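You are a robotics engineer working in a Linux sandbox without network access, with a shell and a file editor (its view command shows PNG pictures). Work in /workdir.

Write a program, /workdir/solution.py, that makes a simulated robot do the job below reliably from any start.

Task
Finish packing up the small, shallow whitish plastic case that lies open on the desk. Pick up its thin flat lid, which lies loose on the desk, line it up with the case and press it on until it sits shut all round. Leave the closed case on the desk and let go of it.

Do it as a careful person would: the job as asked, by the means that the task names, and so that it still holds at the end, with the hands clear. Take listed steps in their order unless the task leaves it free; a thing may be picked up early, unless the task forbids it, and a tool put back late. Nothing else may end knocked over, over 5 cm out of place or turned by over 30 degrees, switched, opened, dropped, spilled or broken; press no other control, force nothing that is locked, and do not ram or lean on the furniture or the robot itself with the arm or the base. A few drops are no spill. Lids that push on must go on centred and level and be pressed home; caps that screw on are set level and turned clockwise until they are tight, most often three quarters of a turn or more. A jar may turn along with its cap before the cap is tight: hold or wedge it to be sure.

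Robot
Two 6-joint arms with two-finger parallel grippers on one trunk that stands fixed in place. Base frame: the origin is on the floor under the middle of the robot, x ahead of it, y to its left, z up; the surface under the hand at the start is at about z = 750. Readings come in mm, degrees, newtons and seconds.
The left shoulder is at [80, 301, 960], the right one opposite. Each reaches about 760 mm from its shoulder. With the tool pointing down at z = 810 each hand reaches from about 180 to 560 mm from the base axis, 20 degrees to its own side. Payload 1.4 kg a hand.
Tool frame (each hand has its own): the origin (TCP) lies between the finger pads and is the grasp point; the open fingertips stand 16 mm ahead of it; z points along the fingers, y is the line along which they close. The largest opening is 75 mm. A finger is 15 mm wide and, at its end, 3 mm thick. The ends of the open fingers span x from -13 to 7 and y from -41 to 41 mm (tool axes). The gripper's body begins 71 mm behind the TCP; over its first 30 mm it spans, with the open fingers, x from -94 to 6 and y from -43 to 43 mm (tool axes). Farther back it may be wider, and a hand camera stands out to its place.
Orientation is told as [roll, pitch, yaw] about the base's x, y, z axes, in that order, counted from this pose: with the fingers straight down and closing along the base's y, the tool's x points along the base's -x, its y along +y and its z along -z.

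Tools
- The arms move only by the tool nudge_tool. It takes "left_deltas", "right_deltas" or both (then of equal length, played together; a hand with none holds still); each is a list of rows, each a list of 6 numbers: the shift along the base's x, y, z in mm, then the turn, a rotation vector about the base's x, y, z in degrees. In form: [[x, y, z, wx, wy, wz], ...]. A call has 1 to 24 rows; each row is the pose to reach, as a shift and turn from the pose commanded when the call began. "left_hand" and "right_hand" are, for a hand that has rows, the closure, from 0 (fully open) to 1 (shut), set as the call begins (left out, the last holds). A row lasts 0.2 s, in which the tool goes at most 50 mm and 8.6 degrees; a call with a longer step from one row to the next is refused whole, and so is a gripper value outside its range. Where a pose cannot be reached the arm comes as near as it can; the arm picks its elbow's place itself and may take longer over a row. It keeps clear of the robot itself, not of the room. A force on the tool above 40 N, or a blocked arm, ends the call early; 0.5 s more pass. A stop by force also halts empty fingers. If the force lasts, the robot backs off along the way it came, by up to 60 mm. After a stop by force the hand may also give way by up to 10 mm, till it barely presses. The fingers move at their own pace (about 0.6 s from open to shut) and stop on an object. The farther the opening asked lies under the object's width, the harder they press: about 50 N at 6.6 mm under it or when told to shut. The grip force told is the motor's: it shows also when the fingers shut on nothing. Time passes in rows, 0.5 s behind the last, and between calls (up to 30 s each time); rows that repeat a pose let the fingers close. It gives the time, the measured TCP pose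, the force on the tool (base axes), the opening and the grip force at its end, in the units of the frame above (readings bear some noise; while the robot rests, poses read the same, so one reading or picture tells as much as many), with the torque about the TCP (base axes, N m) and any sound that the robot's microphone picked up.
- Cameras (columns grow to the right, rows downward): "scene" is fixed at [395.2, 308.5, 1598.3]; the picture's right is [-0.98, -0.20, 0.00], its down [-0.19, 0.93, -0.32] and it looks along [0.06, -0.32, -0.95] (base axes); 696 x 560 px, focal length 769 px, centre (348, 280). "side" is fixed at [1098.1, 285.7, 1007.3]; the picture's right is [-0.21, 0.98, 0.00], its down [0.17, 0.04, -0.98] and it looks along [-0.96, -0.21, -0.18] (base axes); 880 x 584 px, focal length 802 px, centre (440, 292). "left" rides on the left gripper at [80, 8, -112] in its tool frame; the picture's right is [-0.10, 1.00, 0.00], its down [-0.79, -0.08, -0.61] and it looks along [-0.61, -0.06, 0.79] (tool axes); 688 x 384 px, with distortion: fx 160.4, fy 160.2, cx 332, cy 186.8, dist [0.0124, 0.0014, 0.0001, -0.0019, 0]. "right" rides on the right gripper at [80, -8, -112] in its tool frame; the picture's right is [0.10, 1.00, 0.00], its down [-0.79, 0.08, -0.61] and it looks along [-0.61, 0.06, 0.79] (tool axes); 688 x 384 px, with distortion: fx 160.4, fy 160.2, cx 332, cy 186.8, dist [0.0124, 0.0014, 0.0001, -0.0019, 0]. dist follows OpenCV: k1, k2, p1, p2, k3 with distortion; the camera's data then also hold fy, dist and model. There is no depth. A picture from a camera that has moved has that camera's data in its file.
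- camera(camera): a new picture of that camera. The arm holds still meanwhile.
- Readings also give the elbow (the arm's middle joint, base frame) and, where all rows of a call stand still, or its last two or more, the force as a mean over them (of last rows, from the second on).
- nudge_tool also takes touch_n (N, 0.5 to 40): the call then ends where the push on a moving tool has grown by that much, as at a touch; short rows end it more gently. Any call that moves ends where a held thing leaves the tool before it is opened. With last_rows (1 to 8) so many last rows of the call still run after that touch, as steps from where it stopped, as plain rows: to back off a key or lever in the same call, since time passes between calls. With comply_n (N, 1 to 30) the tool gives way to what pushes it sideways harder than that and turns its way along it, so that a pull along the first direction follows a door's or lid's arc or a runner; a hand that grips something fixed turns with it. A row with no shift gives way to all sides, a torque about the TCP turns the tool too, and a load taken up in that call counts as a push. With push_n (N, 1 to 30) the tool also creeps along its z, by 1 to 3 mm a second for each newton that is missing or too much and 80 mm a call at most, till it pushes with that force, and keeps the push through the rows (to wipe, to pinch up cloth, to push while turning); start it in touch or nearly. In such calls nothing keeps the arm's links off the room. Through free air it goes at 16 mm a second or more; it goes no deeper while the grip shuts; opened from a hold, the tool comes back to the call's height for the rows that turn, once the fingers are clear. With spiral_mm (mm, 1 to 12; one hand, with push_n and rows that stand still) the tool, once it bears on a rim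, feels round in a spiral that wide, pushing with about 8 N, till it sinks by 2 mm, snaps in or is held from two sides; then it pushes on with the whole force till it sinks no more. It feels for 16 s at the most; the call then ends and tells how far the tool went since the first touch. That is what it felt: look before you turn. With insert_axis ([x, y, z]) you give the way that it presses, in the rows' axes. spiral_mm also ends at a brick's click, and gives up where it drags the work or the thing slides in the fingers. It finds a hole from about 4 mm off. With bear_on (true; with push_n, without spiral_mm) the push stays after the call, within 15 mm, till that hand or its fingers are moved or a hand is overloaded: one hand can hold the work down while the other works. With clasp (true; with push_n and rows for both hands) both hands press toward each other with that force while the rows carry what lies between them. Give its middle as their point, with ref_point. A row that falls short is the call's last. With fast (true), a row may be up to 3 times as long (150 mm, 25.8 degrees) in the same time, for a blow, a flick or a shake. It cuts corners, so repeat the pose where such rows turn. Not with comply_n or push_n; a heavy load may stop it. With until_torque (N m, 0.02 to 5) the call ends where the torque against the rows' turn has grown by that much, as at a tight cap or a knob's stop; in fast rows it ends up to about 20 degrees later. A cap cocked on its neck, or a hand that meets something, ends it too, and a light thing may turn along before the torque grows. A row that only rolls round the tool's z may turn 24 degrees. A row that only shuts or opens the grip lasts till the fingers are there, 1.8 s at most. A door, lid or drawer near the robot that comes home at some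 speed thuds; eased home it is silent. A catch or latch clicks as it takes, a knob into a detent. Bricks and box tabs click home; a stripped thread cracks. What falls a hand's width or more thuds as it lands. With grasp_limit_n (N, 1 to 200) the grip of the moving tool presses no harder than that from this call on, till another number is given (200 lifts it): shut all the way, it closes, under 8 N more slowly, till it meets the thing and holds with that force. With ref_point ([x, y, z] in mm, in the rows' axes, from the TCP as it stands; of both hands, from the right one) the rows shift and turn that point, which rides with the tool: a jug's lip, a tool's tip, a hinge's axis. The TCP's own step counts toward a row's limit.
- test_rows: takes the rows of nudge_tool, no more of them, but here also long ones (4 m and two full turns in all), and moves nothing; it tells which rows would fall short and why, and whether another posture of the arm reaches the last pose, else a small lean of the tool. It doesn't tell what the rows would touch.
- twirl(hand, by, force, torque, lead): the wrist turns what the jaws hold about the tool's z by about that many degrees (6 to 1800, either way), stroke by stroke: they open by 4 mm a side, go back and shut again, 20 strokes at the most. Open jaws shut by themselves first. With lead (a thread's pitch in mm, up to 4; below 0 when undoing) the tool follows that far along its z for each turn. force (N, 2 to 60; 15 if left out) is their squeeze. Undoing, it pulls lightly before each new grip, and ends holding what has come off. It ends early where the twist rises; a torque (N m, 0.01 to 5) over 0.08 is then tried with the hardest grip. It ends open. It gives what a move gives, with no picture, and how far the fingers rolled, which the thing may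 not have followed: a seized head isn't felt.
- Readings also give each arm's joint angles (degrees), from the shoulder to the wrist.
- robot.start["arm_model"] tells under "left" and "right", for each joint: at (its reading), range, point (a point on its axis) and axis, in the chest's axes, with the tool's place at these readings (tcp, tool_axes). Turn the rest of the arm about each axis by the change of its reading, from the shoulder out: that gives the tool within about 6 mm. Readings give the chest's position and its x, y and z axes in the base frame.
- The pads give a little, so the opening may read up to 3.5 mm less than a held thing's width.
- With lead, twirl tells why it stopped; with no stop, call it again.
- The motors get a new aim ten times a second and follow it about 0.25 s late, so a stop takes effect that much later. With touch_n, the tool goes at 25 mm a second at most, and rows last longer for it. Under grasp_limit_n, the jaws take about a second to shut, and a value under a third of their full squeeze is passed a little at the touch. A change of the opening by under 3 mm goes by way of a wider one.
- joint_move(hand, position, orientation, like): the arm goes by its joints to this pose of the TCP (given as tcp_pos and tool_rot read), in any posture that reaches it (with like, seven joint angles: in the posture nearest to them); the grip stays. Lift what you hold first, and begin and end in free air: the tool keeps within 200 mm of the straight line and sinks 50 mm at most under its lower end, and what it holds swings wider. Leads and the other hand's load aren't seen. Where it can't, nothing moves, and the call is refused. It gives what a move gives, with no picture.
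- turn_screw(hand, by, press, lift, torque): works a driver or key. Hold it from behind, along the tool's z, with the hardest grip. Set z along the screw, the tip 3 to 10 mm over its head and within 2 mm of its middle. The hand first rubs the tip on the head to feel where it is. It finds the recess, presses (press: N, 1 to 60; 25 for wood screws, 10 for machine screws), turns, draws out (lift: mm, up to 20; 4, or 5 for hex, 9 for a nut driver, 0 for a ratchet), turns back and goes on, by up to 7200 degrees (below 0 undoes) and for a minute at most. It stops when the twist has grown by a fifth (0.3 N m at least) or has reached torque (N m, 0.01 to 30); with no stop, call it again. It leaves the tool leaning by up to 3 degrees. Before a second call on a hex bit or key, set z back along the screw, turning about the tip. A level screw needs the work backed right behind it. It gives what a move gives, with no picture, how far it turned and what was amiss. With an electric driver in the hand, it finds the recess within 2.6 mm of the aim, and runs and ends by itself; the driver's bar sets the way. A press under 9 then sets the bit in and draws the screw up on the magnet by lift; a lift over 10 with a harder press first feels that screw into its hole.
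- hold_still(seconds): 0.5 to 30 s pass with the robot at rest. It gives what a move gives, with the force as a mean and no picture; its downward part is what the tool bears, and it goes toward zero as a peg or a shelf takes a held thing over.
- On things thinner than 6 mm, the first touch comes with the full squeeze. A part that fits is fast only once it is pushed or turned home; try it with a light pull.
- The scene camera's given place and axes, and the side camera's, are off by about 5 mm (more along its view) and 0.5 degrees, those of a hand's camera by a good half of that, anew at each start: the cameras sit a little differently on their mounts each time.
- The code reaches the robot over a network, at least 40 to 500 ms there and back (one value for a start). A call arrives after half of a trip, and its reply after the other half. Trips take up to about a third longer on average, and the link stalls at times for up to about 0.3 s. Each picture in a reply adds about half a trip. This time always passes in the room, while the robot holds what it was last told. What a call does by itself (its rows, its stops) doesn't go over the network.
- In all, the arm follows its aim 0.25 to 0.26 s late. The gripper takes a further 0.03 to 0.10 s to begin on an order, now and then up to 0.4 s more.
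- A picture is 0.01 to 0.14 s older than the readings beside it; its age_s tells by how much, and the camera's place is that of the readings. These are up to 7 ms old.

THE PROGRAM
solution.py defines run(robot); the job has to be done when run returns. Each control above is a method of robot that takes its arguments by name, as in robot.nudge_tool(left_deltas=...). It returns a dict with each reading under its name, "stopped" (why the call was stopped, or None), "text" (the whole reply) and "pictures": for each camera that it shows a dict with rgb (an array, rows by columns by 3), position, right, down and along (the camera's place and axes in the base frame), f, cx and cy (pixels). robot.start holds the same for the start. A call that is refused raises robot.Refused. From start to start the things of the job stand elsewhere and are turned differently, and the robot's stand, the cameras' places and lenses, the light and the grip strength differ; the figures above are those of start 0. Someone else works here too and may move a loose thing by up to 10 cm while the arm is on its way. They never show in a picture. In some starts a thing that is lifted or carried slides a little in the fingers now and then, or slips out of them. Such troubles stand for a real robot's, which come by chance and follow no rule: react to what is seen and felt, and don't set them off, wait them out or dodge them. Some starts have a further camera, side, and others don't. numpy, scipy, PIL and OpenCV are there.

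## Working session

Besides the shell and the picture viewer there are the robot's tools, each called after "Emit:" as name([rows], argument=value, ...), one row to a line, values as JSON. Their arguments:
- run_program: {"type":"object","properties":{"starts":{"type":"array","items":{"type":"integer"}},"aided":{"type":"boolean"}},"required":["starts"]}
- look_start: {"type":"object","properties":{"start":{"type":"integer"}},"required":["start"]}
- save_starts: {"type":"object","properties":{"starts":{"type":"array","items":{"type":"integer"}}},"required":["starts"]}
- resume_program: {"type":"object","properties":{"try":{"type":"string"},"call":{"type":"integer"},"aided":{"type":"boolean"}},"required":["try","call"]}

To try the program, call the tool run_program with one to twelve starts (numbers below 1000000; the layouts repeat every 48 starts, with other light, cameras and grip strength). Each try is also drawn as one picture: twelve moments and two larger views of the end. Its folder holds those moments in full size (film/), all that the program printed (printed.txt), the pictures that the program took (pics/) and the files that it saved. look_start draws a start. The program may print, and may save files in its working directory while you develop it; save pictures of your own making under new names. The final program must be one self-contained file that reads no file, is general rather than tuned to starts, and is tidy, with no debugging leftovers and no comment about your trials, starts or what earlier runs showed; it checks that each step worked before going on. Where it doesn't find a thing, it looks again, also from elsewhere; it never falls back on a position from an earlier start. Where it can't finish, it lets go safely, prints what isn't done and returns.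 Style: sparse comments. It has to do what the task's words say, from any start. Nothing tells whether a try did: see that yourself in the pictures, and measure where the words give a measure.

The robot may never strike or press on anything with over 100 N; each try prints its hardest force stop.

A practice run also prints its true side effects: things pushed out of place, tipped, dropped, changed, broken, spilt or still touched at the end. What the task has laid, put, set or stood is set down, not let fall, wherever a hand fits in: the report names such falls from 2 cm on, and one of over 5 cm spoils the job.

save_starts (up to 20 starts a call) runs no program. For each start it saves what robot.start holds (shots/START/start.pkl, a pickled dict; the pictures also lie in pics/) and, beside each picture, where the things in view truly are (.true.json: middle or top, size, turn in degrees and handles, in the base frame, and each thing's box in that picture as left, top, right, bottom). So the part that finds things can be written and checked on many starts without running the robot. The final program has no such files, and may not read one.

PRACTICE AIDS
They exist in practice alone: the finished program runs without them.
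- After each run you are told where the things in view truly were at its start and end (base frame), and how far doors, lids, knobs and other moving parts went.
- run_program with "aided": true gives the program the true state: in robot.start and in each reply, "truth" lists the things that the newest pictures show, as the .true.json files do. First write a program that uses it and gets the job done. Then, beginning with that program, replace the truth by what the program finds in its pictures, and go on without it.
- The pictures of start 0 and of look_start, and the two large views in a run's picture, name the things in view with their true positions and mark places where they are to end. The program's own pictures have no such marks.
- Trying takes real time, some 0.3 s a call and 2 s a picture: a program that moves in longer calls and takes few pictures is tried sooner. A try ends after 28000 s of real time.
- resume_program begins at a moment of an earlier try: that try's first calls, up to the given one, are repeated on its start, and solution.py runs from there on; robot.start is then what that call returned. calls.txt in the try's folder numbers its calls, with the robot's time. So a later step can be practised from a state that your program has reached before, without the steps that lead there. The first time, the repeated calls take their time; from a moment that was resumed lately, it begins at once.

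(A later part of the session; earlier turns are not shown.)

```bash
cd /workdir && ls && cat p1.py
```

```text
__pycache__
build.sh
crops.py
dev.py
e1.py
e10.py
e11.py
e12.py
e13.py
e2.py
e3.py
e4.py
e5.py
e6.py
e7.py
e8.py
e9.py
kin.py
lg.sh
lib0.py
lib1.py
mk.sh
mont.py
ortho_t.py
p1.py
p2.py
p3.py
pics
runs
shots
show.py
sol.py
solution.py
start0
t1.py
t2.py
t3.py
t4.py
t5.py
v
vis0.py
vp.py
vw.py
"""Closes the small plastic case: picks up the lid, leads it in corner first and presses it home."""
from collections import namedtuple

import cv2
import numpy as np
from scipy.ndimage import map_coordinates
from scipy.optimize import least_squares
from scipy.spatial.transform import Rotation
from scipy.special import ndtr

# Lengths are in mm, angles in degrees. A thing's pose is that of the middle of its top, x along its length.
Shape = namedtuple("Shape", "name length width height wall")
LID = Shape("lid", 60.0, 36.0, 5.0, 0.0)
CASE = Shape("case", 56.0, 34.0, 12.0, 2.0)
PLUG_DEPTH = 1.5
DESK = 750.0
UP = np.array([0.0, 0.0, 1.0])
ALL_YAWS = range(0, 180, 5)


class Setback(Exception):
    """A step did not work; the scene has to be looked at anew."""


# ---------------------------------------------------------------- geometry

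def pose(p=(0, 0, 0), w=(0, 0, 0)):
    p, w = np.broadcast_arrays(np.asarray(p, float), np.asarray(w, float))
    T = np.zeros(p.shape[:-1] + (4, 4))
    T[..., :3, :3] = Rotation.from_rotvec(np.radians(w).reshape(-1, 3)).as_matrix().reshape(p.shape + (3,))
    T[..., :3, 3] = p
    T[..., 3, 3] = 1
    return T


def vec(*parts):
    return np.stack(np.broadcast_arrays(*parts), -1).astype(float)


def grid(*axes):
    return vec(*np.meshgrid(*axes, indexing="ij")).reshape(-1, len(axes))


def place(T):
    return T[..., :3, 3]


def turn(T):
    R = T[..., :3, :3]
    return np.degrees(Rotation.from_matrix(R.reshape(-1, 3, 3)).as_rotvec()).reshape(R.shape[:-1])


def heading(T):
    return np.degrees(np.arctan2(T[..., 1, 0], T[..., 0, 0]))


def wrap(angle, period=360):
    return (angle + period / 2) % period - period / 2


def apart(A, B):
    return np.linalg.norm((place(A) - place(B))[..., :2], axis=-1)


def apply(T, points):
    return points @ np.swapaxes(T[..., :3, :3], -1, -2) + T[..., None, :3, 3]


def between(A, B):
    """Shift and rotation vector, in the base's axes, that lead from A to B."""
    return np.concatenate([place(B) - place(A), turn(B @ np.linalg.inv(A))], -1)


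def moved(T, step):
    step = np.asarray(step, float)
    out = pose(w=step[..., 3:]) @ T
    out[..., :3, 3] = place(T) + step[..., :3]
    return out


def raised(T, height):
    return pose(vec(0, 0, height)) @ T


def lying(shape, x, y, yaw):
    return pose(vec(x, y, DESK + shape.height), vec(0, 0, yaw))


def slope(T):
    return np.degrees(np.arccos(np.clip(T[..., 2, 2], -1, 1)))


def corners(shape, margin=0.0):
    x, y = shape.length / 2 + margin, shape.width / 2 + margin
    return grid([-x, x], [-y, y], [0, -shape.height])


def outline(shape, step=4):
    """Points round the top (along the middle of the rim, if there is one) and their outward normals."""
    points, normals = [], []
    for normal in vec([1, -1, 0, 0], [0, 0, 1, -1], 0):
        size, run = (shape.length, shape.width) if normal[0] else (shape.width, shape.length)
        count = int((run - 2 * shape.wall - 3) // step)
        for s in (np.arange(count) - (count - 1) / 2) * step:
            points.append(normal * (size - shape.wall) / 2 + np.cross(UP, normal) * s)
            normals.append(normal)
    return np.array(points), np.array(normals)


# ---------------------------------------------------------------- vision

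def contrast(shape, inside, middle, outside, from_outside):
    """About 1 on a rim that is brighter than the wall in view, or on a bright plate's edge; else 0 or less."""
    bright, dark = (middle, outside if from_outside else inside) if shape.wall else (inside, outside)
    return np.tanh((bright - dark) / (0.06 * (bright + dark) + 3))


class View:
    def __init__(self, picture, correction=np.eye(4)):
        self.rgb = picture["rgb"].astype(np.float32)
        self.white = np.maximum(1.3 * self.rgb[..., 2] - 0.3 * self.rgb[..., 0], 0)
        axes = np.array([picture["right"], picture["down"], picture["along"]]).T
        self.pose = correction @ pose(picture["position"], turn(axes))
        self.focal = np.array([picture["f"], picture.get("fy", picture["f"])])
        self.centre = np.array([picture["cx"], picture["cy"]])
        self.dist = picture.get("dist", np.zeros(5))

    def project(self, points):
        q = (points - place(self.pose)) @ self.pose[:3, :3]
        x, y = (np.clip(q[..., i] / np.maximum(q[..., 2], 1e-3), -5, 5) for i in (0, 1))
        k1, k2, p1, p2, k3 = self.dist
        r = x * x + y * y
        return self.centre + self.focal * vec(x * k + 2 * p1 * x * y + p2 * (r + 2 * x * x),
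                                              y * k + p1 * (r + 2 * y * y) + 2 * p2 * x * y)

    def sample(self, points, image):
        uv = self.project(points).astype(np.float32)
        return cv2.remap(image, uv[..., 0], uv[..., 1], cv2.INTER_LINEAR)

    def uncovered(self, points, covers):
        seen = np.ones(len(points), bool)
        for cover in covers:
            hull = cv2.convexHull(self.project(cover).astype(np.float32))
            seen &= [cv2.pointPolygonTest(hull, tuple(uv), True) < -3 for uv in self.project(points).tolist()]
        return seen

    def sweep(self, shape, frame, radius, yaws=ALL_YAWS, count=1):
        """The likeliest poses of the shape in the frame's x-y plane, with their merits up to 1."""
        half = int(radius + shape.length * 0.6)
        span = np.arange(-half, half + 1.0)
        plan = self.sample(apply(frame, vec(span, span[:, None], 0)), self.white)
        beyond = np.hypot(span, span[:, None]) > radius
        reach = 3 if shape.wall else 2
        found = []
        for yaw in yaws:
            turned = cv2.warpAffine(plan, cv2.getRotationMatrix2D((half, half), float(yaw), 1), plan.shape)
            eye = place(np.linalg.inv(frame @ pose(w=UP * yaw)) @ self.pose)
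            total, worst = 0, 1
            for axis, size, run in ((1, shape.length, shape.width), (0, shape.width, shape.length)):
                order = 1 if axis else -1
                along, across = (1, int(run) - 7)[::order], (3, 1)[::order]
                image = cv2.blur(turned, across)
                for sign in (1, -1):
                    inside, outside = np.roll(image, sign * reach, axis), np.roll(image, -sign * reach, axis)
                    edge = cv2.blur(contrast(shape, inside, image, outside, sign * eye[1 - axis] > size / 2), along)
                    edge = cv2.dilate(edge, np.ones(across[::-1], np.uint8))
                    edge = np.roll(edge, -sign * int((size - shape.wall) / 2), axis)
                    total, worst = total + edge, np.minimum(worst, edge)
            merit = (total / 4 + worst) / 2
            merit[beyond] = -1
            for _ in range(count):
                _, best, _, (u, v) = cv2.minMaxLoc(cv2.GaussianBlur(merit, (3, 3), 0.5))
                cv2.circle(merit, (u, v), 20, -1, -1)
                found.append((best, frame @ pose(w=UP * yaw) @ pose([u - half, v - half, 0])))
        kept = []
        for merit, T in sorted(found, key=lambda f: -f[0]):
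            if all(apart(T, other) > 20 for _, other in kept):
                kept.append((merit, T))
        return kept[:count]

    def edges(self, shape, T, points, normals, reach):
        """Where the outline really runs near the points: pixels, unit normals and weights."""
        uv = self.project(apply(T, points))
        along = self.project(apply(T, points + np.cross(UP, normals))) - uv
        across = along[:, ::-1] * [1, -1] / np.linalg.norm(along, axis=1, keepdims=True)
        scale = ((self.project(apply(T, points + normals)) - uv) * across).sum(1)
        across *= np.sign(scale)[:, None]
        offsets = np.arange(-reach - 3, reach + 3.01, 0.1)
        at = (uv[:, None, None] + offsets[:, None, None] * across[:, None, None]
              + np.linspace(-1.5, 1.5, 4)[:, None] * along[:, None, None])
        profiles = map_coordinates(self.white, [at[..., 1], at[..., 0]], order=3, mode="nearest").mean(2)
        windows = np.lib.stride_tricks.sliding_window_view(profiles, 61, axis=1)
        d = np.linspace(-3, 3, 61)
        shifts, weights = [], []
        facing_eye = ((place(np.linalg.inv(T) @ self.pose) - points) * normals).sum(1) > 0
        for window, px, from_outside in zip(windows, np.abs(scale), facing_eye):
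            if shape.wall:
                a, b = ndtr((d + px * shape.wall / 2) / 0.8), ndtr((d - px * shape.wall / 2) / 0.8)
                basis = vec(1 - a, a - b, b)
                levels = window @ np.linalg.pinv(basis).T
                ridge = a - b - (a - b).mean()
                first = max(0, (window @ ridge).argmax() - 10)
                best = first + ((window - levels @ basis.T) ** 2).sum(1)[first:first + 21].argmin()
                levels = levels[best]
            else:
                best = (window[:, 25] - window[:, 35]).argmax()
                levels = window[best, [15, 30, 45]]
            shifts.append(offsets[best + 30])
            weights.append(np.clip(contrast(shape, *np.maximum(levels, 0), from_outside), 0, 1))
        return uv + np.array(shifts)[:, None] * across, across, np.array(weights)

    def fit(self, shape, start, spread, prior=None, covers=(), reaches=(3, 2, 1.5, 1)):
        """Refines a pose; spread tells how far it may lie from the prior, in the thing's own axes."""
        prior = start if prior is None else prior
        every, outward = outline(shape)
        offset = np.linalg.inv(prior) @ start
        x = np.r_[place(offset), turn(offset)]
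        for reach in reaches:
            T = prior @ pose(x[:3], x[3:])
            seen = self.uncovered(apply(T, every), covers)
            if seen.sum() < 6:
                return T, 0.0
            pixels, across, weights = self.edges(shape, T, every[seen], outward[seen], reach)

            def misfit(x):
                error = self.project(apply(prior @ pose(x[:3], x[3:]), every[seen])) - pixels
                return (error * across).sum(1)

            x = x + least_squares(lambda dx: np.r_[misfit(x + dx) * weights, 0.3 * (x + dx) / spread], np.zeros(6),
                                  loss="soft_l1", f_scale=0.3, ftol=1e-4).x
        return prior @ pose(x[:3], x[3:]), float(np.mean(weights * (np.abs(misfit(x)) < 0.7)))

    def things(self, frame, radius):
        """The lid and the open case, as far as they show within radius of the frame."""
        found = {}
        for merit, T in self.sweep(LID, frame, radius, count=4):
            if merit > 0.8:
                rim, case = self.sweep(CASE, raised(T, CASE.height - LID.height), 16, range(-6, 7, 3))[0]
                if rim > 0.5:
                    found.setdefault(CASE, case)
                elif merit > 0.88:
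                    found.setdefault(LID, T)
        return found


class DeskMap:
    """How much room there is at each place of the desk, told by its colour in the scene picture."""
    CELL = 2.0

    def __init__(self, view, things):
        self.origin = np.array([150.0, -450.0])
        self.things = things
        self.cells = vec(*np.meshgrid(np.arange(150, 900, self.CELL), np.arange(-450, 450, self.CELL),
                                      indexing="ij"), DESK)
        r, g, b = np.log(cv2.GaussianBlur(view.sample(self.cells, view.rgb), (0, 0), 2) + 8).transpose(2, 0, 1)
        colour = vec(r - b, g - (r + b) / 2, (r + g + b) / 3)
        nearest = np.min([np.linalg.norm(self.cells - place(T), axis=-1) for T in things.values()], 0)
        shown = view.sample(self.cells, np.ones_like(view.white)) > 0.99
        ring = shown & (nearest > 45) & (nearest < 75)
        usual = np.median(colour[ring if ring.any() else shown], 0)
        bare = (np.abs(colour - usual) < [0.11, 0.035, 0.6]).all(-1).astype(np.uint8)
        _, labels = cv2.connectedComponents(cv2.medianBlur(bare, 7))
        self.bare = labels == 1 + np.bincount(labels.ravel(), minlength=2)[1:].argmax()
        hull = cv2.fillConvexPoly(np.zeros_like(bare), cv2.convexHull(np.argwhere(self.bare)[:, ::-1]), 1)
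        self.desk = cv2.erode(hull, np.ones((9, 9), np.uint8)) > 0

    def distance(self, points, ignored, edge_too):
        """From the points to the nearest thing on the desk but the ignored ones, or to the desk's edge."""
        blocked = self.desk & ~self.bare
        for shape in ignored:
            local = apply(np.linalg.inv(self.things[shape]), self.cells)
            blocked &= (np.abs(local[..., :2]) > [shape.length / 2 + 14, shape.width / 2 + 14]).any(-1)
        if edge_too:
            blocked |= ~self.desk
        room = cv2.distanceTransform((~blocked).astype(np.uint8), cv2.DIST_L2, 5) * self.CELL
        index = np.moveaxis((points[..., :2] - self.origin) / self.CELL, -1, 0)
        return map_coordinates(room, index.reshape(2, -1), order=0, mode="nearest").reshape(index.shape[1:])
```

```bash
cd /workdir && cat p2.py
```

```text
# ---------------------------------------------------------------- arms

TIP = np.array([5.0, 0.0, 16.0])
FINGERS_DOWN = pose(w=(0, 180, 0))
WIDEST = 75.0
JOINT_STIFFNESS = np.array([80.0, 80.0, 80.0, 10.0, 10.0, 10.0])  # N m / rad
JOINT_FRICTION = np.array([0.12, 0.75, 0.35, 0.35, 0.3, 0.3])  # how far each joint trails its command
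LEAST_ELBOW_BEND = 28.0


def aim(azimuth, tilt, roll=0):
    """Hand turned to the azimuth, its fingers leaning that way by tilt."""
    return pose(w=vec(0, 0, azimuth)) @ pose(w=vec(0, -tilt, 0)) @ pose(w=vec(0, 0, roll)) @ FINGERS_DOWN


def line(poses, pace):
    rows = poses[:1]
    for goal in poses[1:]:
        step = between(rows[-1], goal)
        count = int(max(np.linalg.norm(step[:3]) / pace, np.linalg.norm(step[3:]) / min(6, pace / 1.5))) + 1
        rows += list(moved(rows[-1], np.linspace(0, 1, count + 1)[1:, None] * step))
    return np.array(rows)


class Link:
    def __init__(self, robot):
        self.robot = robot
        self.state = robot.start
        self.snapped = False

    def call(self, name, **arguments):
        try:
            reply = getattr(self.robot, name)(**arguments)
        except self.robot.Refused as refusal:
            raise Setback(f"{name} was refused: {refusal}")
        self.state = {**self.state, **reply}
        self.snapped |= "snap" in str(reply.get("heard"))
        dbg_call(name, arguments, self.state)  #D
        return reply


class Arm:
    """Hand poses are those of the point between the fingertips, corrected by what the hand's camera saw."""

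    def __init__(self, link, side):
        self.link, self.side = link, side
        model = link.state["arm_model"][side]
        chest = pose(link.state["chest position"], turn(np.array(link.state["chest axes"]).T))
        self.used = np.linalg.norm(model["axis"], axis=1) > 0.5
        self.axes = np.array(model["axis"])[self.used] @ chest[:3, :3].T
        self.axes /= np.linalg.norm(self.axes, axis=1, keepdims=True)
        self.pivots = apply(chest, np.array(model["point"])[self.used])
        self.zero = np.array(model["at"])[self.used]
        self.limits = np.array(model["range"])[self.used].T + [[2], [-2]]
        self.limits[0, 2] = LEAST_ELBOW_BEND
        self.home = chest @ pose(model["tcp"], turn(np.array(model["tool_axes"]).T)) @ pose(TIP)
        outward = 35 if side == "left" else -35
        self.rest = pose([*self.pivots[0, :2], DESK + 190], UP * outward) @ pose([260, 0, 0]) @ aim(0, 5)
        self.command = self.reading
        self.lean = np.eye(4)
        self.rise = 0.0

    def read(self, name):
        return self.link.state[f"{self.side}_{name}"]

    @property
    def reading(self):
        angles = Rotation.from_euler("xyz", self.read("tool_rot"), degrees=True).as_rotvec()
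        return pose(self.read("tcp_pos"), np.degrees(angles)) @ FINGERS_DOWN @ pose(TIP)

    @property
    def hand(self):
        return raised(self.reading, self.rise) @ self.lean

    def as_read(self, T):
        return raised(T, -self.rise) @ np.linalg.inv(self.lean)

    def view(self):
        picture = self.link.call("camera", camera=self.side)["pictures"][self.side]
        return View(picture, self.hand @ np.linalg.inv(self.reading))

    def learn(self, shape, seen):
        """Corrects the hand's pose so that the thing seen lies level on the desk, and returns its pose."""
        hand = self.hand
        relative = np.linalg.inv(hand) @ seen
        axis = np.cross(seen[:3, 2], UP)
        hand = moved(hand, np.r_[0, 0, 0, np.degrees(axis)])
        self.lean = pose(w=turn(np.linalg.inv(self.reading) @ hand))
        self.rise += DESK + shape.height - place(hand @ relative)[2]
        return self.hand @ relative

    def forward(self, q):
        T, axes, pivots = np.broadcast_to(np.eye(4), q.shape[:-1] + (4, 4)), [], []
        for axis, pivot, angle in zip(self.axes, self.pivots, np.moveaxis(q - self.zero, -1, 0)):
            axes.append(T[..., :3, :3] @ axis)
            pivots.append(T[..., :3, :3] @ pivot + place(T))
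            T = T @ pose(pivot, axis * angle[..., None]) @ pose(-pivot)
        T, axes = T @ self.home, np.stack(axes, -2)
        return T, np.cross(axes, place(T)[..., None, :] - np.stack(pivots, -2)), axes

    def inverse(self, T, rounds=60):
        q = np.zeros(T.shape[:-2] + (6,)) + self.zero
        for _ in range(rounds):
            at, shifts, axes = self.forward(q)
            error = between(at, T) * np.repeat([1, np.radians(200)], 3)
            if np.abs(error).max() < 0.01:
                break
            J = np.concatenate([shifts, 200 * axes], -1)
            step = np.degrees(np.linalg.solve(J @ np.swapaxes(J, -1, -2) + 100 * np.eye(6), J @ error[..., None]))[..., 0]
            step /= np.maximum(1, np.abs(step).max(-1, keepdims=True) / 20)
            q = np.clip(q + step, *self.limits)
        return q, np.linalg.norm(error, axis=-1)

    def bearing(self, T):
        x, y, _ = np.moveaxis(place(T) - self.pivots[0], -1, 0)
        return np.degrees(np.arctan2(y, x))

    def askew(self, T):
        """Angle between the way the hand faces and the arm's own direction."""
        return np.abs(wrap(np.degrees(np.arctan2(-T[..., 0, 1], T[..., 1, 1])) - self.bearing(T)))

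    def outward(self, T, distance):
        return pose(place(pose(w=vec(0, 0, self.bearing(T))) @ pose([distance, 0, 0]))) @ T

    def reaches(self, T, margin):
        fits = np.array(self.askew(T) < 75)
        if fits.any():
            fits[fits] = self.inverse(self.outward(self.as_read(T), margin)[fits], 20)[1] < 1
        return fits

    def play(self, rows, opening=None, **options):
        if opening is not None:
            options[f"{self.side}_hand"] = float(np.clip(1 - opening / WIDEST, 0, 1))
        rows = self.forward(self.inverse(np.array(rows))[0])[0]
        for first in range(0, len(rows), 24):
            part = rows[first:first + 24]
            options[f"{self.side}_deltas"] = between(self.command @ pose(-TIP), part @ pose(-TIP)).tolist()
            reply = self.link.call("nudge_tool", **options)
            self.command = part[-1]
            dbg_arm(self)  #D
            if reply["stopped"]:
                self.command = self.reading
                raise Setback(f"the {self.side} arm was stopped: {reply['stopped']}")

    def move(self, *targets):
        rows = list(line([self.command, *map(self.as_read, targets)], 25))
        self.play(rows[1:] + rows[-1:])

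    def guide(self, *targets, pace=8, push=0.0):
        """An exact move: the command leads each joint by its friction, and by enough to push straight down."""
        q = self.inverse(line([self.reading, *map(self.as_read, targets)], pace))[0]
        lead = self.inverse(self.command)[0] - q[0]
        rows = []
        for at, step in zip(q[1:], np.diff(q, axis=0)):
            lead = np.clip(np.clip(lead, -JOINT_FRICTION, JOINT_FRICTION) + 6 * step, -JOINT_FRICTION, JOINT_FRICTION)
            rows.append(self.forward(at + lead + self.windup(at, push))[0])
        self.play(rows + rows[-1:])

    def touch_down(self, target):
        """Lowers the hand until something holds it up, and tells how far above the target that is."""
        for depth in (6, 12, 18):
            self.guide(raised(target, -depth), pace=5)
            height = place(self.hand)[2] - place(target)[2]
            if height > 3 - depth:
                break
        return height

    def windup(self, q, force):
        return np.degrees(self.forward(q)[1] @ (-force * UP) / 1000 / JOINT_STIFFNESS)

    def push_down(self, touching, force):
        q = self.inverse(touching)[0]
        self.move_joints(q + self.windup(q, force), least=5)

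    def move_joints(self, q, least=1, **options):
        start = self.inverse(self.command)[0]
        path = self.forward(np.linspace(start, q, 21))[0]
        steps = between(path[:-1], path[1:])
        busiest = max(np.linalg.norm(steps[:, :3], axis=1).max() / 40, np.linalg.norm(steps[:, 3:], axis=1).max() / 7)
        rows = list(self.forward(np.linspace(start, q, max(least, int(20 * busiest) + 1) + 1)[1:])[0])
        self.play(rows + rows[-1:], **options)

    def aloft(self, T):
        height = max(0, DESK + 115 - place(T)[2])
        return self.outward(raised(T, height), -0.5 * height)

    def travel(self, target, **options):
        """A long move with an empty hand, well above the desk."""
        if place(self.hand)[2] < DESK + 100:
            self.move(self.aloft(self.hand))
        self.move_joints(self.inverse(self.as_read(self.aloft(target)))[0], **options)
        if place(target)[2] < DESK + 115:
            self.move(target)

    def park(self):
        if np.linalg.norm(between(self.command, self.as_read(self.rest))) > 15:
            self.travel(self.rest)
        if np.linalg.norm(between(self.command, self.reading)) > 9:
            self.command = self.reading
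            self.move(self.rest)

    def set_fingers(self, opening, **options):
        self.play([self.command] * 3, opening, **options)
```

```bash
cd /workdir && cat p3.py
```

```text
# ---------------------------------------------------------------- planning

# quarter: quarter turns from the thing's length to the way the hand faces; ahead: fingertips past its middle
Grip = namedtuple("Grip", "arm quarter tilt ahead")
LID_TILTS = np.arange(6.0, 27, 2)
CARRY_TILTS = np.arange(6.0, 46, 3)
STEEPEST = 48.0
FARTHEST_CARRY = 240.0
DRAG_LENGTH = 45.0
DRAG_LEANS = [(44, 0), (49, 0), (52, 30), (56, 45), (60, 65), (61, 90)]  # tilt and roll
ENTRY_PITCH, ENTRY_ROLL = 4.5, 3.0
CAMERA = np.array([80.0, 0.0, -112.0]) - TIP


def facing(thing, quarter):
    return thing @ pose(w=vec(0, 0, 90 * quarter))


def holding(thing, grip):
    return facing(thing, grip.quarter) @ pose(vec(grip.ahead, 0, 0)) @ aim(0, grip.tilt)


def thickness(shape, grip):
    return shape.length if grip.quarter % 2 else shape.width


def approach_opening(shape, grip):
    return min(WIDEST, thickness(shape, grip) + 22)


def can_grip(thing, grip, margin):
    hand = holding(thing, grip)
    return grip.arm.reaches(raised(hand, -8), margin) & grip.arm.reaches(raised(hand, 60), margin / 2)


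def refit(thing, grip):
    """The grip, leaning further if the thing turns out to lie farther off."""
    for tilt in np.arange(grip.tilt, min(grip.tilt + 10, STEEPEST) + 1):
        if can_grip(thing, grip._replace(tilt=tilt), 5):
            return grip._replace(tilt=tilt)
    raise Setback("the planned grip does not reach")


def can_seat(case, grip, margin):
    return grip.arm.reaches(holding(case, grip._replace(ahead=8)), margin)


def crowding(desk, shape, thing, grip, ignored):
    """Grows where the low parts of the hand would come near other things."""
    y = approach_opening(shape, grip) / 2
    probes = np.array([[0, y, 0], [0, -y, 0], [0, y + 5, -30], [0, -y - 5, -30], CAMERA])
    points = apply(raised(holding(thing, grip), -shape.height), probes)
    lacking = np.maximum(0, [12, 12, 16, 16, 32] - desk.distance(points, ignored, False))
    return (lacking * (points[..., 2] < DESK + 55)).sum(-1)


def grips(arms, desk, shape, thing, tilts, margin):
    """Every way to take the thing, each with its cost."""
    found = []
    for arm in arms:
        for quarter in range(4):
            ahead = -np.clip(tilts - 36, 0, 12) * (0.5 if quarter % 2 else 1)
            every = Grip(arm, quarter, tilts, ahead)
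            costs = tilts + 0.08 * arm.askew(holding(thing, every)) + crowding(desk, shape, thing, every, [shape])
            found += [(costs[i], Grip(arm, quarter, tilts[i], ahead[i]))
                      for i in np.flatnonzero(can_grip(thing, every, margin))]
    return sorted(found, key=lambda f: f[0])


def direct_grip(desk, lid_grips, case, margin):
    """The best grip on the lid that also serves to seat it where the case stands."""
    if desk.distance(place(case), desk.things, True) < 45:
        return None
    options = []
    for cost, grip in lid_grips:
        for flip in (0, 2):
            there = grip._replace(quarter=grip.quarter + flip)
            if can_seat(case, there, margin):
                options.append((cost + 0.08 * grip.arm.askew(holding(case, there)), grip))
    return min(options, key=lambda o: o[0])[1] if options else None


def best_move(desk, shape, carry_grips, users, anchors):
    """The grip and the free spot with which to bring a thing where one of the users' grips works well."""
    thing = desk.things[shape]
    other = desk.things[LID if shape == CASE else CASE]
    spots = lying(shape, *grid(np.arange(300, 700, 20), np.arange(-300, 320, 20)).T, 0)
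    room = desk.distance(place(spots), desk.things, True)
    keep = (room > 50) & (apart(spots, thing) > 15) & (apart(spots, other) > 90)
    for anchor in anchors:
        keep &= apart(spots, anchor) < FARTHEST_CARRY
    spots, room = spots[keep], room[keep]
    if not len(spots):
        return None
    way = place(thing) + np.linspace(0, 1, 12)[:, None, None] * (place(spots) - place(thing))
    base = (0.04 * apart(spots, thing) + 0.02 * apart(spots, other) + 0.2 * np.maximum(0, 75 - room)
            + 0.5 * np.maximum(0, 40 - desk.distance(way, [shape], False)).mean(0))
    skews = np.arange(-40.0, 41, 20)[:, None]
    options = []
    for use_cost, user in users:
        goals = spots @ pose(w=vec(0, 0, user.arm.bearing(spots) + skews - 90 * user.quarter))
        useful = can_seat(goals, user, 30)
        goals, costs = goals[useful], (use_cost + base + 0.08 * np.abs(skews))[useful]
        for carry_cost, grip in carry_grips if len(goals) else ():
            for goal in (goals, facing(goals, 2)):
                total = (costs + 0.5 * carry_cost + 0.03 * np.abs(wrap(heading(goal) - heading(thing)))
                         + 0.05 * grip.arm.askew(holding(goal, grip)) + crowding(desk, shape, goal, grip, [shape]))
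                total[~can_grip(goal, grip, 15)] = np.inf
                options.append((total.min(), grip, goal[total.argmin()]))
    cost, grip, goal = min(options, key=lambda o: o[0], default=(np.inf, None, None))
    log("  cost", shape.name, round(cost, 1))  #D
    return None if np.isinf(cost) else (grip, goal)


def leanest(options, each):
    """The cheapest few options for each arm and quarter."""
    counts = {}
    for option in options:
        counts.setdefault(option[1][:2], []).append(option)
    return [option for group in counts.values() for option in group[:4 * each:4]]


# ---------------------------------------------------------------- the job

class Job:
    def __init__(self, robot):
        self.link = Link(robot)
        self.arms = [Arm(self.link, side) for side in ("left", "right")]
        self.load = None
        self.case_origin = None
        self.margin = 15.0

    def survey(self):
        for arm in self.arms:
            arm.park()
        view = View(self.link.call("camera", camera="scene")["pictures"]["scene"])
        things = view.things(lying(LID, 560, 50, 0), 330)
        log("survey", {s.name: np.r_[place(T), heading(T)] for s, T in things.items()})  #D
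        return view, things

    def sight(self, arm, view, shape, guess, radius):
        """Finds a thing on the desk near the guess in a hand's picture."""
        about = place(guess)
        frames = [moved(guess, np.r_[UP * z, arm.hand[:3, 1] * t]) for z, t in grid([-9, 0, 9], [-4, 0, 4])]
        rough = sorted((view.sweep(shape, frame, radius, range(-12, 13, 4))[0] for frame in frames), key=lambda r: -r[0])
        fits = [view.fit(shape, T, [15, 15, 12, 3, 3, 8], pose([*place(T)[:2], about[2]], UP * heading(T)))
                for T in (guess, rough[0][1], rough[1][1])]
        seen, quality = max(fits, key=lambda f: f[1] - 0.01 * slope(f[0]))
        log("  sight", shape.name, "rough", round(rough[0][0], 2), "q", round(quality, 2), place(seen), turn(seen))  #D
        if quality > 0.7 and slope(seen) < 9 and abs(place(seen)[2] - about[2]) < 25:
            return seen
        return None

    def locate(self, arm, view, shape, guess):
        seen = self.sight(arm, view, shape, guess, 30)
        if seen is None:
            rough = view.things(lying(LID, *place(guess)[:2], 0), 135).get(shape)
            if rough is not None:
                rough = facing(rough, 2 * round(wrap(heading(guess) - heading(rough)) / 180))
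                seen = self.sight(arm, view, shape, rough, 15)
        return None if seen is None else arm.learn(shape, seen)

    def hover(self, arm, shape, thing, goal, heights, opening):
        """Comes down over a thing in steps, looking before each. goal gives the hand's pose from the thing's."""
        expected = thing
        arm.travel(raised(goal(thing), heights[-1]), opening=opening)
        level = 2
        for _ in range(10):
            thing = self.locate(arm, arm.view(), shape, thing)
            if thing is None or apart(thing, expected) > 40:
                raise Setback(f"the {shape.name} is not where it was")
            off = between(arm.hand, goal(thing))
            miss = np.hypot(*off[:2]) + abs(off[5])
            log("  off", off, "level", level)  #D
            if level == 0 and miss < 7:
                return thing
            if miss < 25:
                level = max(0, level - 1)
            arm.guide(raised(goal(thing), heights[level]), pace=12)
        raise Setback(f"the hand does not settle over the {shape.name}")

    def pick(self, shape, thing, grip):
        """Takes the thing from the desk and returns its pose in the hand."""
        arm = grip.arm
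        heights = [14, 32, 60] if grip.tilt < 32 else [30, 50, 80]
        thing = self.hover(arm, shape, thing, lambda T: holding(T, refit(T, grip)), heights,
                           approach_opening(shape, grip))
        grip = refit(thing, grip)
        height = arm.touch_down(raised(holding(thing, grip), -shape.height))
        log("  down", between(holding(thing, grip), arm.hand), "tilt", grip.tilt)  #D
        if height > 9:
            raise Setback(f"the fingers did not get down beside the {shape.name}")
        arm.set_fingers(0, grasp_limit_n=15 if shape.wall else 25)
        self.load = (shape, thing, grip)
        self.check_grip()
        held = np.linalg.inv(arm.hand) @ thing
        self.carry(raised(arm.hand, 24), pace=8)
        return held

    def drag(self, shape, thing):
        """Draws a thing that no grip reaches nearer, with the shut fingertips on its floor or top."""
        arm = min(self.arms, key=lambda a: apart(thing, pose(a.pivots[0])))

        def goal(T):
            for tilt, roll in DRAG_LEANS:
                hand = arm.outward(pose(place(T)) @ aim(arm.bearing(T), tilt, roll), 6)
                if arm.reaches(hand, 3):
                    log("  lean", tilt, roll)  #D
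                    return hand
            raise Setback(f"the {shape.name} is out of reach")

        thing = self.hover(arm, shape, thing, goal, [25, 45, 70], 0)
        floor = raised(goal(thing), shape.wall - shape.height if shape.wall else 0)
        height = arm.touch_down(floor)
        log("  down", between(floor, arm.hand))  #D
        if height < 8:
            arm.guide(arm.outward(raised(arm.hand, -3), -DRAG_LENGTH), pace=5)
        arm.guide(raised(arm.hand, 40))

    def check_grip(self):
        shape, _, grip = self.load
        if not -4 < grip.arm.read("opening") - thickness(shape, grip) < (12 if shape.wall else 1.5):
            raise Setback(f"the {shape.name} is not properly in the fingers")

    def carry(self, target, pace=16):
        self.load[2].arm.guide(target, pace=pace)
        self.check_grip()

    def release(self):
        shape, _, grip = self.load
        grip.arm.set_fingers(approach_opening(shape, grip))
        self.load = None
        grip.arm.guide(raised(grip.arm.hand, 40))

    def set_down(self, goal):
        shape, _, grip = self.load
        hand = raised(holding(goal, grip), -shape.height)
        self.carry(raised(hand, 26))
        self.carry(raised(hand, 12), pace=8)
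        grip.arm.touch_down(hand)
        self.release()

    def lid_in_hand(self, view, held):
        """The lid's pose in the hand, seen anew since it may slide there."""
        hand = self.load[2].arm.hand
        before = hand @ held
        frames = [moved(before, np.r_[UP * z, hand[:3, 1] * t]) for z, t in grid([-4, 0, 4], range(-20, 21, 5))]
        _, rough = max((view.sweep(LID, frame, 14, [0])[0] for frame in frames), key=lambda r: r[0])
        spread = [2, 2, 2, 1.5, 1.5, 1.5]
        seen, quality = view.fit(LID, before, spread)
        other, other_quality = view.fit(LID, rough, spread)
        if other_quality > quality + 0.05:
            seen, quality = other, other_quality
        log("  held q", round(quality, 2), round(other_quality, 2), between(before, seen))  #D
        if quality < 0.6:
            raise Setback("the lid does not show clearly in the fingers")
        return np.linalg.inv(hand) @ seen

    def covers(self, held):
        """Outlines of the lid and of the fingers, which hide the case."""
        arm = self.load[2].arm
        y = arm.read("opening") / 2
        fingers = [vec([0, 0, 0, 0, -30], [y, y + 4, y + 22, y, y], [2, 2, -55, -55, -20]) * [1, s, 1] for s in (1, -1)]
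        return [apply(arm.hand @ held, corners(LID))] + [apply(arm.hand, finger) for finger in fingers]

    def seat(self, held, case, way, side):
        """One try at leading the lid in, low corner first, and pressing it home. Returns the lid's and case's poses.

        way and side (1 or -1) tell toward which corner of the case the lid slides."""
        _, _, grip = self.load
        arm = grip.arm

        def hand_for(short, aside, height, lean=1.0):
            angles = lean * np.array([-side * ENTRY_ROLL, way * ENTRY_PITCH, 0])
            lid = facing(case, grip.quarter) @ pose([-way * short, -side * aside, height], angles)
            return facing(lid, -grip.quarter) @ np.linalg.inv(held)

        def lid_offset():
            return place(np.linalg.inv(facing(case, grip.quarter)) @ arm.hand @ held) * [-way, -side, 1]

        for _ in range(3):
            self.carry(hand_for(9 * way, 60, 30))
            view, before = arm.view(), case
            held = self.lid_in_hand(view, held)
            case = self.locate(arm, view, CASE, case)
            if case is None:
                return held, before
            if not arm.reaches(hand_for(0, 0, 5, lean=0), 3):
                raise Setback("the case is out of reach for this grip on the lid")
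            if apart(case, before) < 25:
                break
        if not arm.reaches(hand_for(-12, 0, 5), 3):
            return held, case
        spread = [2, 0.7] if grip.quarter % 2 else [0.7, 2]
        for short, aside, height in ((6, 24, 24), (4, 9, 17), (3, 3, 12)):
            self.carry(hand_for(short, aside, height), pace=8)
            view = arm.view()
            held = self.lid_in_hand(view, held)
            seen, quality = view.fit(CASE, case, [*spread, 0.7, 0.3, 0.3, 0.7], covers=self.covers(held),
                                     reaches=(4, 2, 1))
            log("  case q", round(quality, 2), between(case, seen))  #D
            if quality > 0.45:
                case = arm.learn(CASE, seen)
            elif aside > 20:
                return held, case
            dbg_rel(self, "hover", facing(case, grip.quarter), facing(arm.hand @ held, grip.quarter), way, side)  #D
        arm.guide(hand_for(2.5, 1, 5), pace=3)
        dbg_rel(self, "land", facing(case, grip.quarter), facing(arm.hand @ held, grip.quarter), way, side, True)  #D
        short, aside, _ = lid_offset()
        if not (-1 < short < 7 and -1.3 < aside < 3.5):
            return held, case
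        for along, across in ((13, 0), (4, 11)):
            arm.guide(pose(facing(case, grip.quarter)[:3, :2] @ [way * along, side * across]) @ arm.hand, pace=2, push=3)
            dbg_rel(self, "slid", facing(case, grip.quarter), facing(arm.hand @ held, grip.quarter), way, side, True)  #D
            if lid_offset()[2] < 0:
                return held, case
        short, aside, height = lid_offset()
        arm.guide(hand_for(short - 3, aside - 3, height - 3, lean=0), pace=1.5, push=3)
        dbg_rel(self, "level", facing(case, grip.quarter), facing(arm.hand @ held, grip.quarter), way, side, True)  #D
        case = pose([*(place(arm.hand @ held) - place(case))[:2], 0]) @ case
        touching = arm.reading
        try:
            for force in (15, 25, 2):
                arm.push_down(touching, force)
        except Setback:
            self.check_grip()
        log("SNAP", self.link.snapped, way, side, grip[1:])  #D
        return held, case

    def close(self, lid, case, grip):
        held = self.pick(LID, lid, grip)
        arm = grip.arm
        case = min((case, facing(case, 2)), key=lambda T: arm.askew(holding(T, grip)))
        side = -np.sign(place(np.linalg.inv(facing(case, grip.quarter)) @ lid)[1]) or 1
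        flip = (-1) ** int(place(lid)[0] * 10)  #D
        for way, turn_over in ((-1, 1), (1, -1), (1, 1), (-1, -1)) * 2:
            way *= flip  #D
            held, case = self.seat(held, case, way, side * turn_over)
            if self.link.snapped:
                return self.release()
            self.carry(raised(arm.hand, max(0, place(case)[2] + 24 - place(arm.hand @ held)[2])), pace=8)
        raise Setback("the lid did not snap in")

    def bring(self, desk, shape, users, anchors):
        """Moves a thing to where one of the users' grips can work with it. Tells whether there was a way."""
        thing = desk.things[shape]
        carry_grips = grips(self.arms, desk, shape, thing, CARRY_TILTS, self.margin)
        if not carry_grips:
            log("drag", shape.name)  #D
            self.drag(shape, thing)
            return True
        plan = best_move(desk, shape, leanest(carry_grips, 1), users, anchors)
        if plan:
            log("relocate", shape.name, plan[0].arm.side, np.array(plan[0][1:]), place(plan[1]), heading(plan[1]))  #D
            self.pick(shape, thing, plan[0])
            self.set_down(plan[1])
        return bool(plan)

    def step(self, view, things):
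        if len(things) < 2:
            raise Setback("the lid or the case is not in sight")
        desk = DeskMap(view, things)
        lid, case = things[LID], things[CASE]
        if self.case_origin is None:
            self.case_origin = case
        lid_grips = grips(self.arms, desk, LID, lid, LID_TILTS, self.margin)
        grip = direct_grip(desk, lid_grips, case, self.margin)
        if grip:
            log("direct", grip.arm.side, np.array(grip[1:]))  #D
            self.close(lid, case, grip)
        elif not self.bring(desk, CASE, leanest(lid_grips, 2), [case, self.case_origin]):
            arm = min(self.arms, key=lambda a: apart(case, pose(a.pivots[0])))
            if not self.bring(desk, LID, [(0, Grip(arm, 0, 10, 0))], []):
                raise Setback("there is no place to work at")

    def recover(self):
        """Puts back what the hand still holds and opens it."""
        self.margin = min(self.margin + 5, 30)
        if self.load is None:
            return
        shape, origin, grip = self.load
        try:
            self.carry(raised(grip.arm.hand, max(0, DESK + 30 - place(grip.arm.hand)[2])), pace=8)
            self.set_down(origin)
        except Setback:
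            if self.load:
                self.release()


def run(robot):
    job = Job(robot)
    for _ in range(8):
        try:
            view, things = job.survey()
            if job.link.snapped and CASE not in things:
                print("The case is shut.")
                return
            job.link.snapped = False
            job.step(view, things)
        except Setback as setback:
            print(f"Setback: {setback}.")
            log("SETBACK", setback)  #D
            job.recover()
    for arm in job.arms:
        arm.park()
    print("Not done: the lid is not pressed onto the case.")
```

```bash
cd /workdir && cat dev.py build.sh lg.sh t3.py vp.py mk.sh; ls runs
```

```text
import pickle as _pk
np.set_printoptions(precision=1, suppress=True, linewidth=200)
_LF = open("log.txt", "w"); _PICS = []
def log(*a): print(*a, file=_LF, flush=True)
def dbg_call(name, arguments, state):
    if name == "camera":
        _PICS.append((len(_PICS), arguments["camera"], {k: v for k, v in state.items() if k != "text"})); log(f"   [pic {len(_PICS)-1} {arguments['camera']} t{state['time']}]")
    extra = [l for l in state["text"].split("\n") if name != "camera" and (not l.startswith(("left_", "right_", "time", "chest", "stops so")) and "allow a turn" not in l)]
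    if extra: log("   !!", extra)
_MOV = []
def dbg_arm(a):
    _MOV.append((a.side, a.link.state['time'], a.inverse(a.command)[0], a.inverse(a.reading)[0], a.read('joint angles')))
    log(f"   {a.side[0]} t{a.link.state['time']}", place(a.hand), "lag", between(a.command, a.reading), "Fz", a.read("force")[2], "op", a.read("opening"))
def dbg_rel(job, tag, case, lid, way, side, look=False):
    rel = np.linalg.inv(case) @ lid; s = ""
    if "truth" in job.link.robot.start:
        if look: job.load[2].arm.view()
        t = {x["name"]: x for x in job.link.state.get("truth", [])}
        l, c = t.get("plastic case lid"), t.get("small plastic case")
        if l and c: s = f"TRUE {(case[:3,:3].T @ (np.array(l['centre']) - c['centre']) - UP * 3.5) * [-way, -side, 1]} yaw {wrap(l['yaw'] - c['yaw'], 180)} tilt {l['tilt']} case {c['centre']}"
    log("  REL", tag, place(rel) * [-way, -side, 1], turn(rel) * [-side, way, 1], s)
_run = run
def run(robot):
    try: _run(robot)
    finally: _pk.dump(_PICS, open("pics.pkl", "wb")); _pk.dump(_MOV, open("mov.pkl", "wb"))
#!/bin/sh
cd /workdir
if [ "$1" = final ]; then cat p1.py p2.py p3.py | grep -v '#D$' > solution.py; else cat p1.py p2.py p3.py dev.py > solution.py; fi
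cat p1.py p2.py p3.py | grep -v '#D$' > sol.py
#!/bin/sh
# usage: lg.sh RUN [grep -v pattern]
cut -c1-190 /workdir/runs/$1*/log.txt | sed 's/  */ /g; s/\[ /[/g' | grep -Ev "${2:-XXXX}"
import pickle,json,sys,time,types
import sol
from sol import *
np.set_printoptions(precision=0,suppress=True,linewidth=200)
for s in eval(sys.argv[1]):
    d=pickle.load(open(f'shots/{s}/start.pkl','rb'));v=View(d['pictures']['scene'])
    job=Job(types.SimpleNamespace(start=d));t0=time.time()
    things=v.things(lying(LID,560,50,0),330)
    if len(things)<2: print(s,'missing');continue
    desk=DeskMap(v,dict(things));o=[f'{s} {place(things[LID])[:2]}{place(things[CASE])[:2]}'];cur={}
    def mk(view,th):
        import copy
        n=copy.copy(desk);n.bare=desk.bare.copy();n.things=th
        for sh,T in desk.things.items():
            n.bare|=(np.abs(apply(np.linalg.inv(T),n.cells)[...,:2])<[44,32]).all(-1)&desk.desk
        return n
    sol.DeskMap=mk
    def g(grip): return f'{grip.arm.side[0]}{"wl"[grip.quarter%2]}{grip.tilt:.0f}'
    def pick(shape,thing,grip): cur.update(shape=shape,grip=grip,thing=thing)
    def set_down(goal): things[cur['shape']]=goal;o.append(f"{cur['shape'].name} {g(cur['grip'])}>{place(goal)[:2]} t{wrap(heading(goal)-heading(cur['thing'])):.0f} a{cur['grip'].arm.askew(holding(goal,cur['grip'])):.0f}")
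    def drag(shape,thing):
        arm=min(job.arms,key=lambda a: apart(thing,pose(a.pivots[0])));things[shape]=arm.outward(thing,-40);o.append('drag')
    def close(lid,case,grip): cur['done']=1;o.append(f"CLOSE {g(grip)} a{min(grip.arm.askew(holding(T,grip)) for T in (case,facing(case,2))):.0f}")
    job.pick,job.set_down,job.drag,job.close=pick,set_down,drag,close
    try:
        for _ in range(6):
            job.step(v,things)
            if 'done' in cur:break
    except Setback as e:o.append(str(e))
    print(' | '.join(o),f'{time.time()-t0:.0f}s',flush=True)
import pickle,sys,cv2,glob,numpy as np
from mont import mont
P=pickle.load(open(glob.glob(f'runs/{sys.argv[1]}*/pics.pkl')[0],'rb'))
idx=eval(sys.argv[2]);cols=int(sys.argv[3]);w=int(sys.argv[4]);r=int(sys.argv[5]) if len(sys.argv)>5 else 110
ims=[]
for i in idx:
    _,cam,st=P[i];im=st['pictures'][cam]['rgb'][...,::-1]
    if cam in('left','right'): im=im[max(0,170-r):170+int(r*.7),332-r:332+r]
    ims.append(np.clip(im*1.2,0,255).astype(np.uint8))
cv2.imwrite('v/c.png',mont(ims,cols,w,list(idx)))
#!/bin/sh
# usage: mk.sh eN.py : dev build whose run() is replaced by the experiment's
cd /workdir; cat p1.py p2.py p3.py $1 dev.py > solution.py
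003_start0
004_start0
004_start3
005_start0
006_start0
007_start0
008_start11
008_start29
009_start11
010_start11
010_start6
011_start11
012_start11
013_start19
013_start6
014_start6
015_start19
015_start6
016_start1
016_start10
016_start13
016_start19
016_start24
016_start32
017_start26
018_start19
018_start29
018_start6
019_start25
020_start25
020_start36
```

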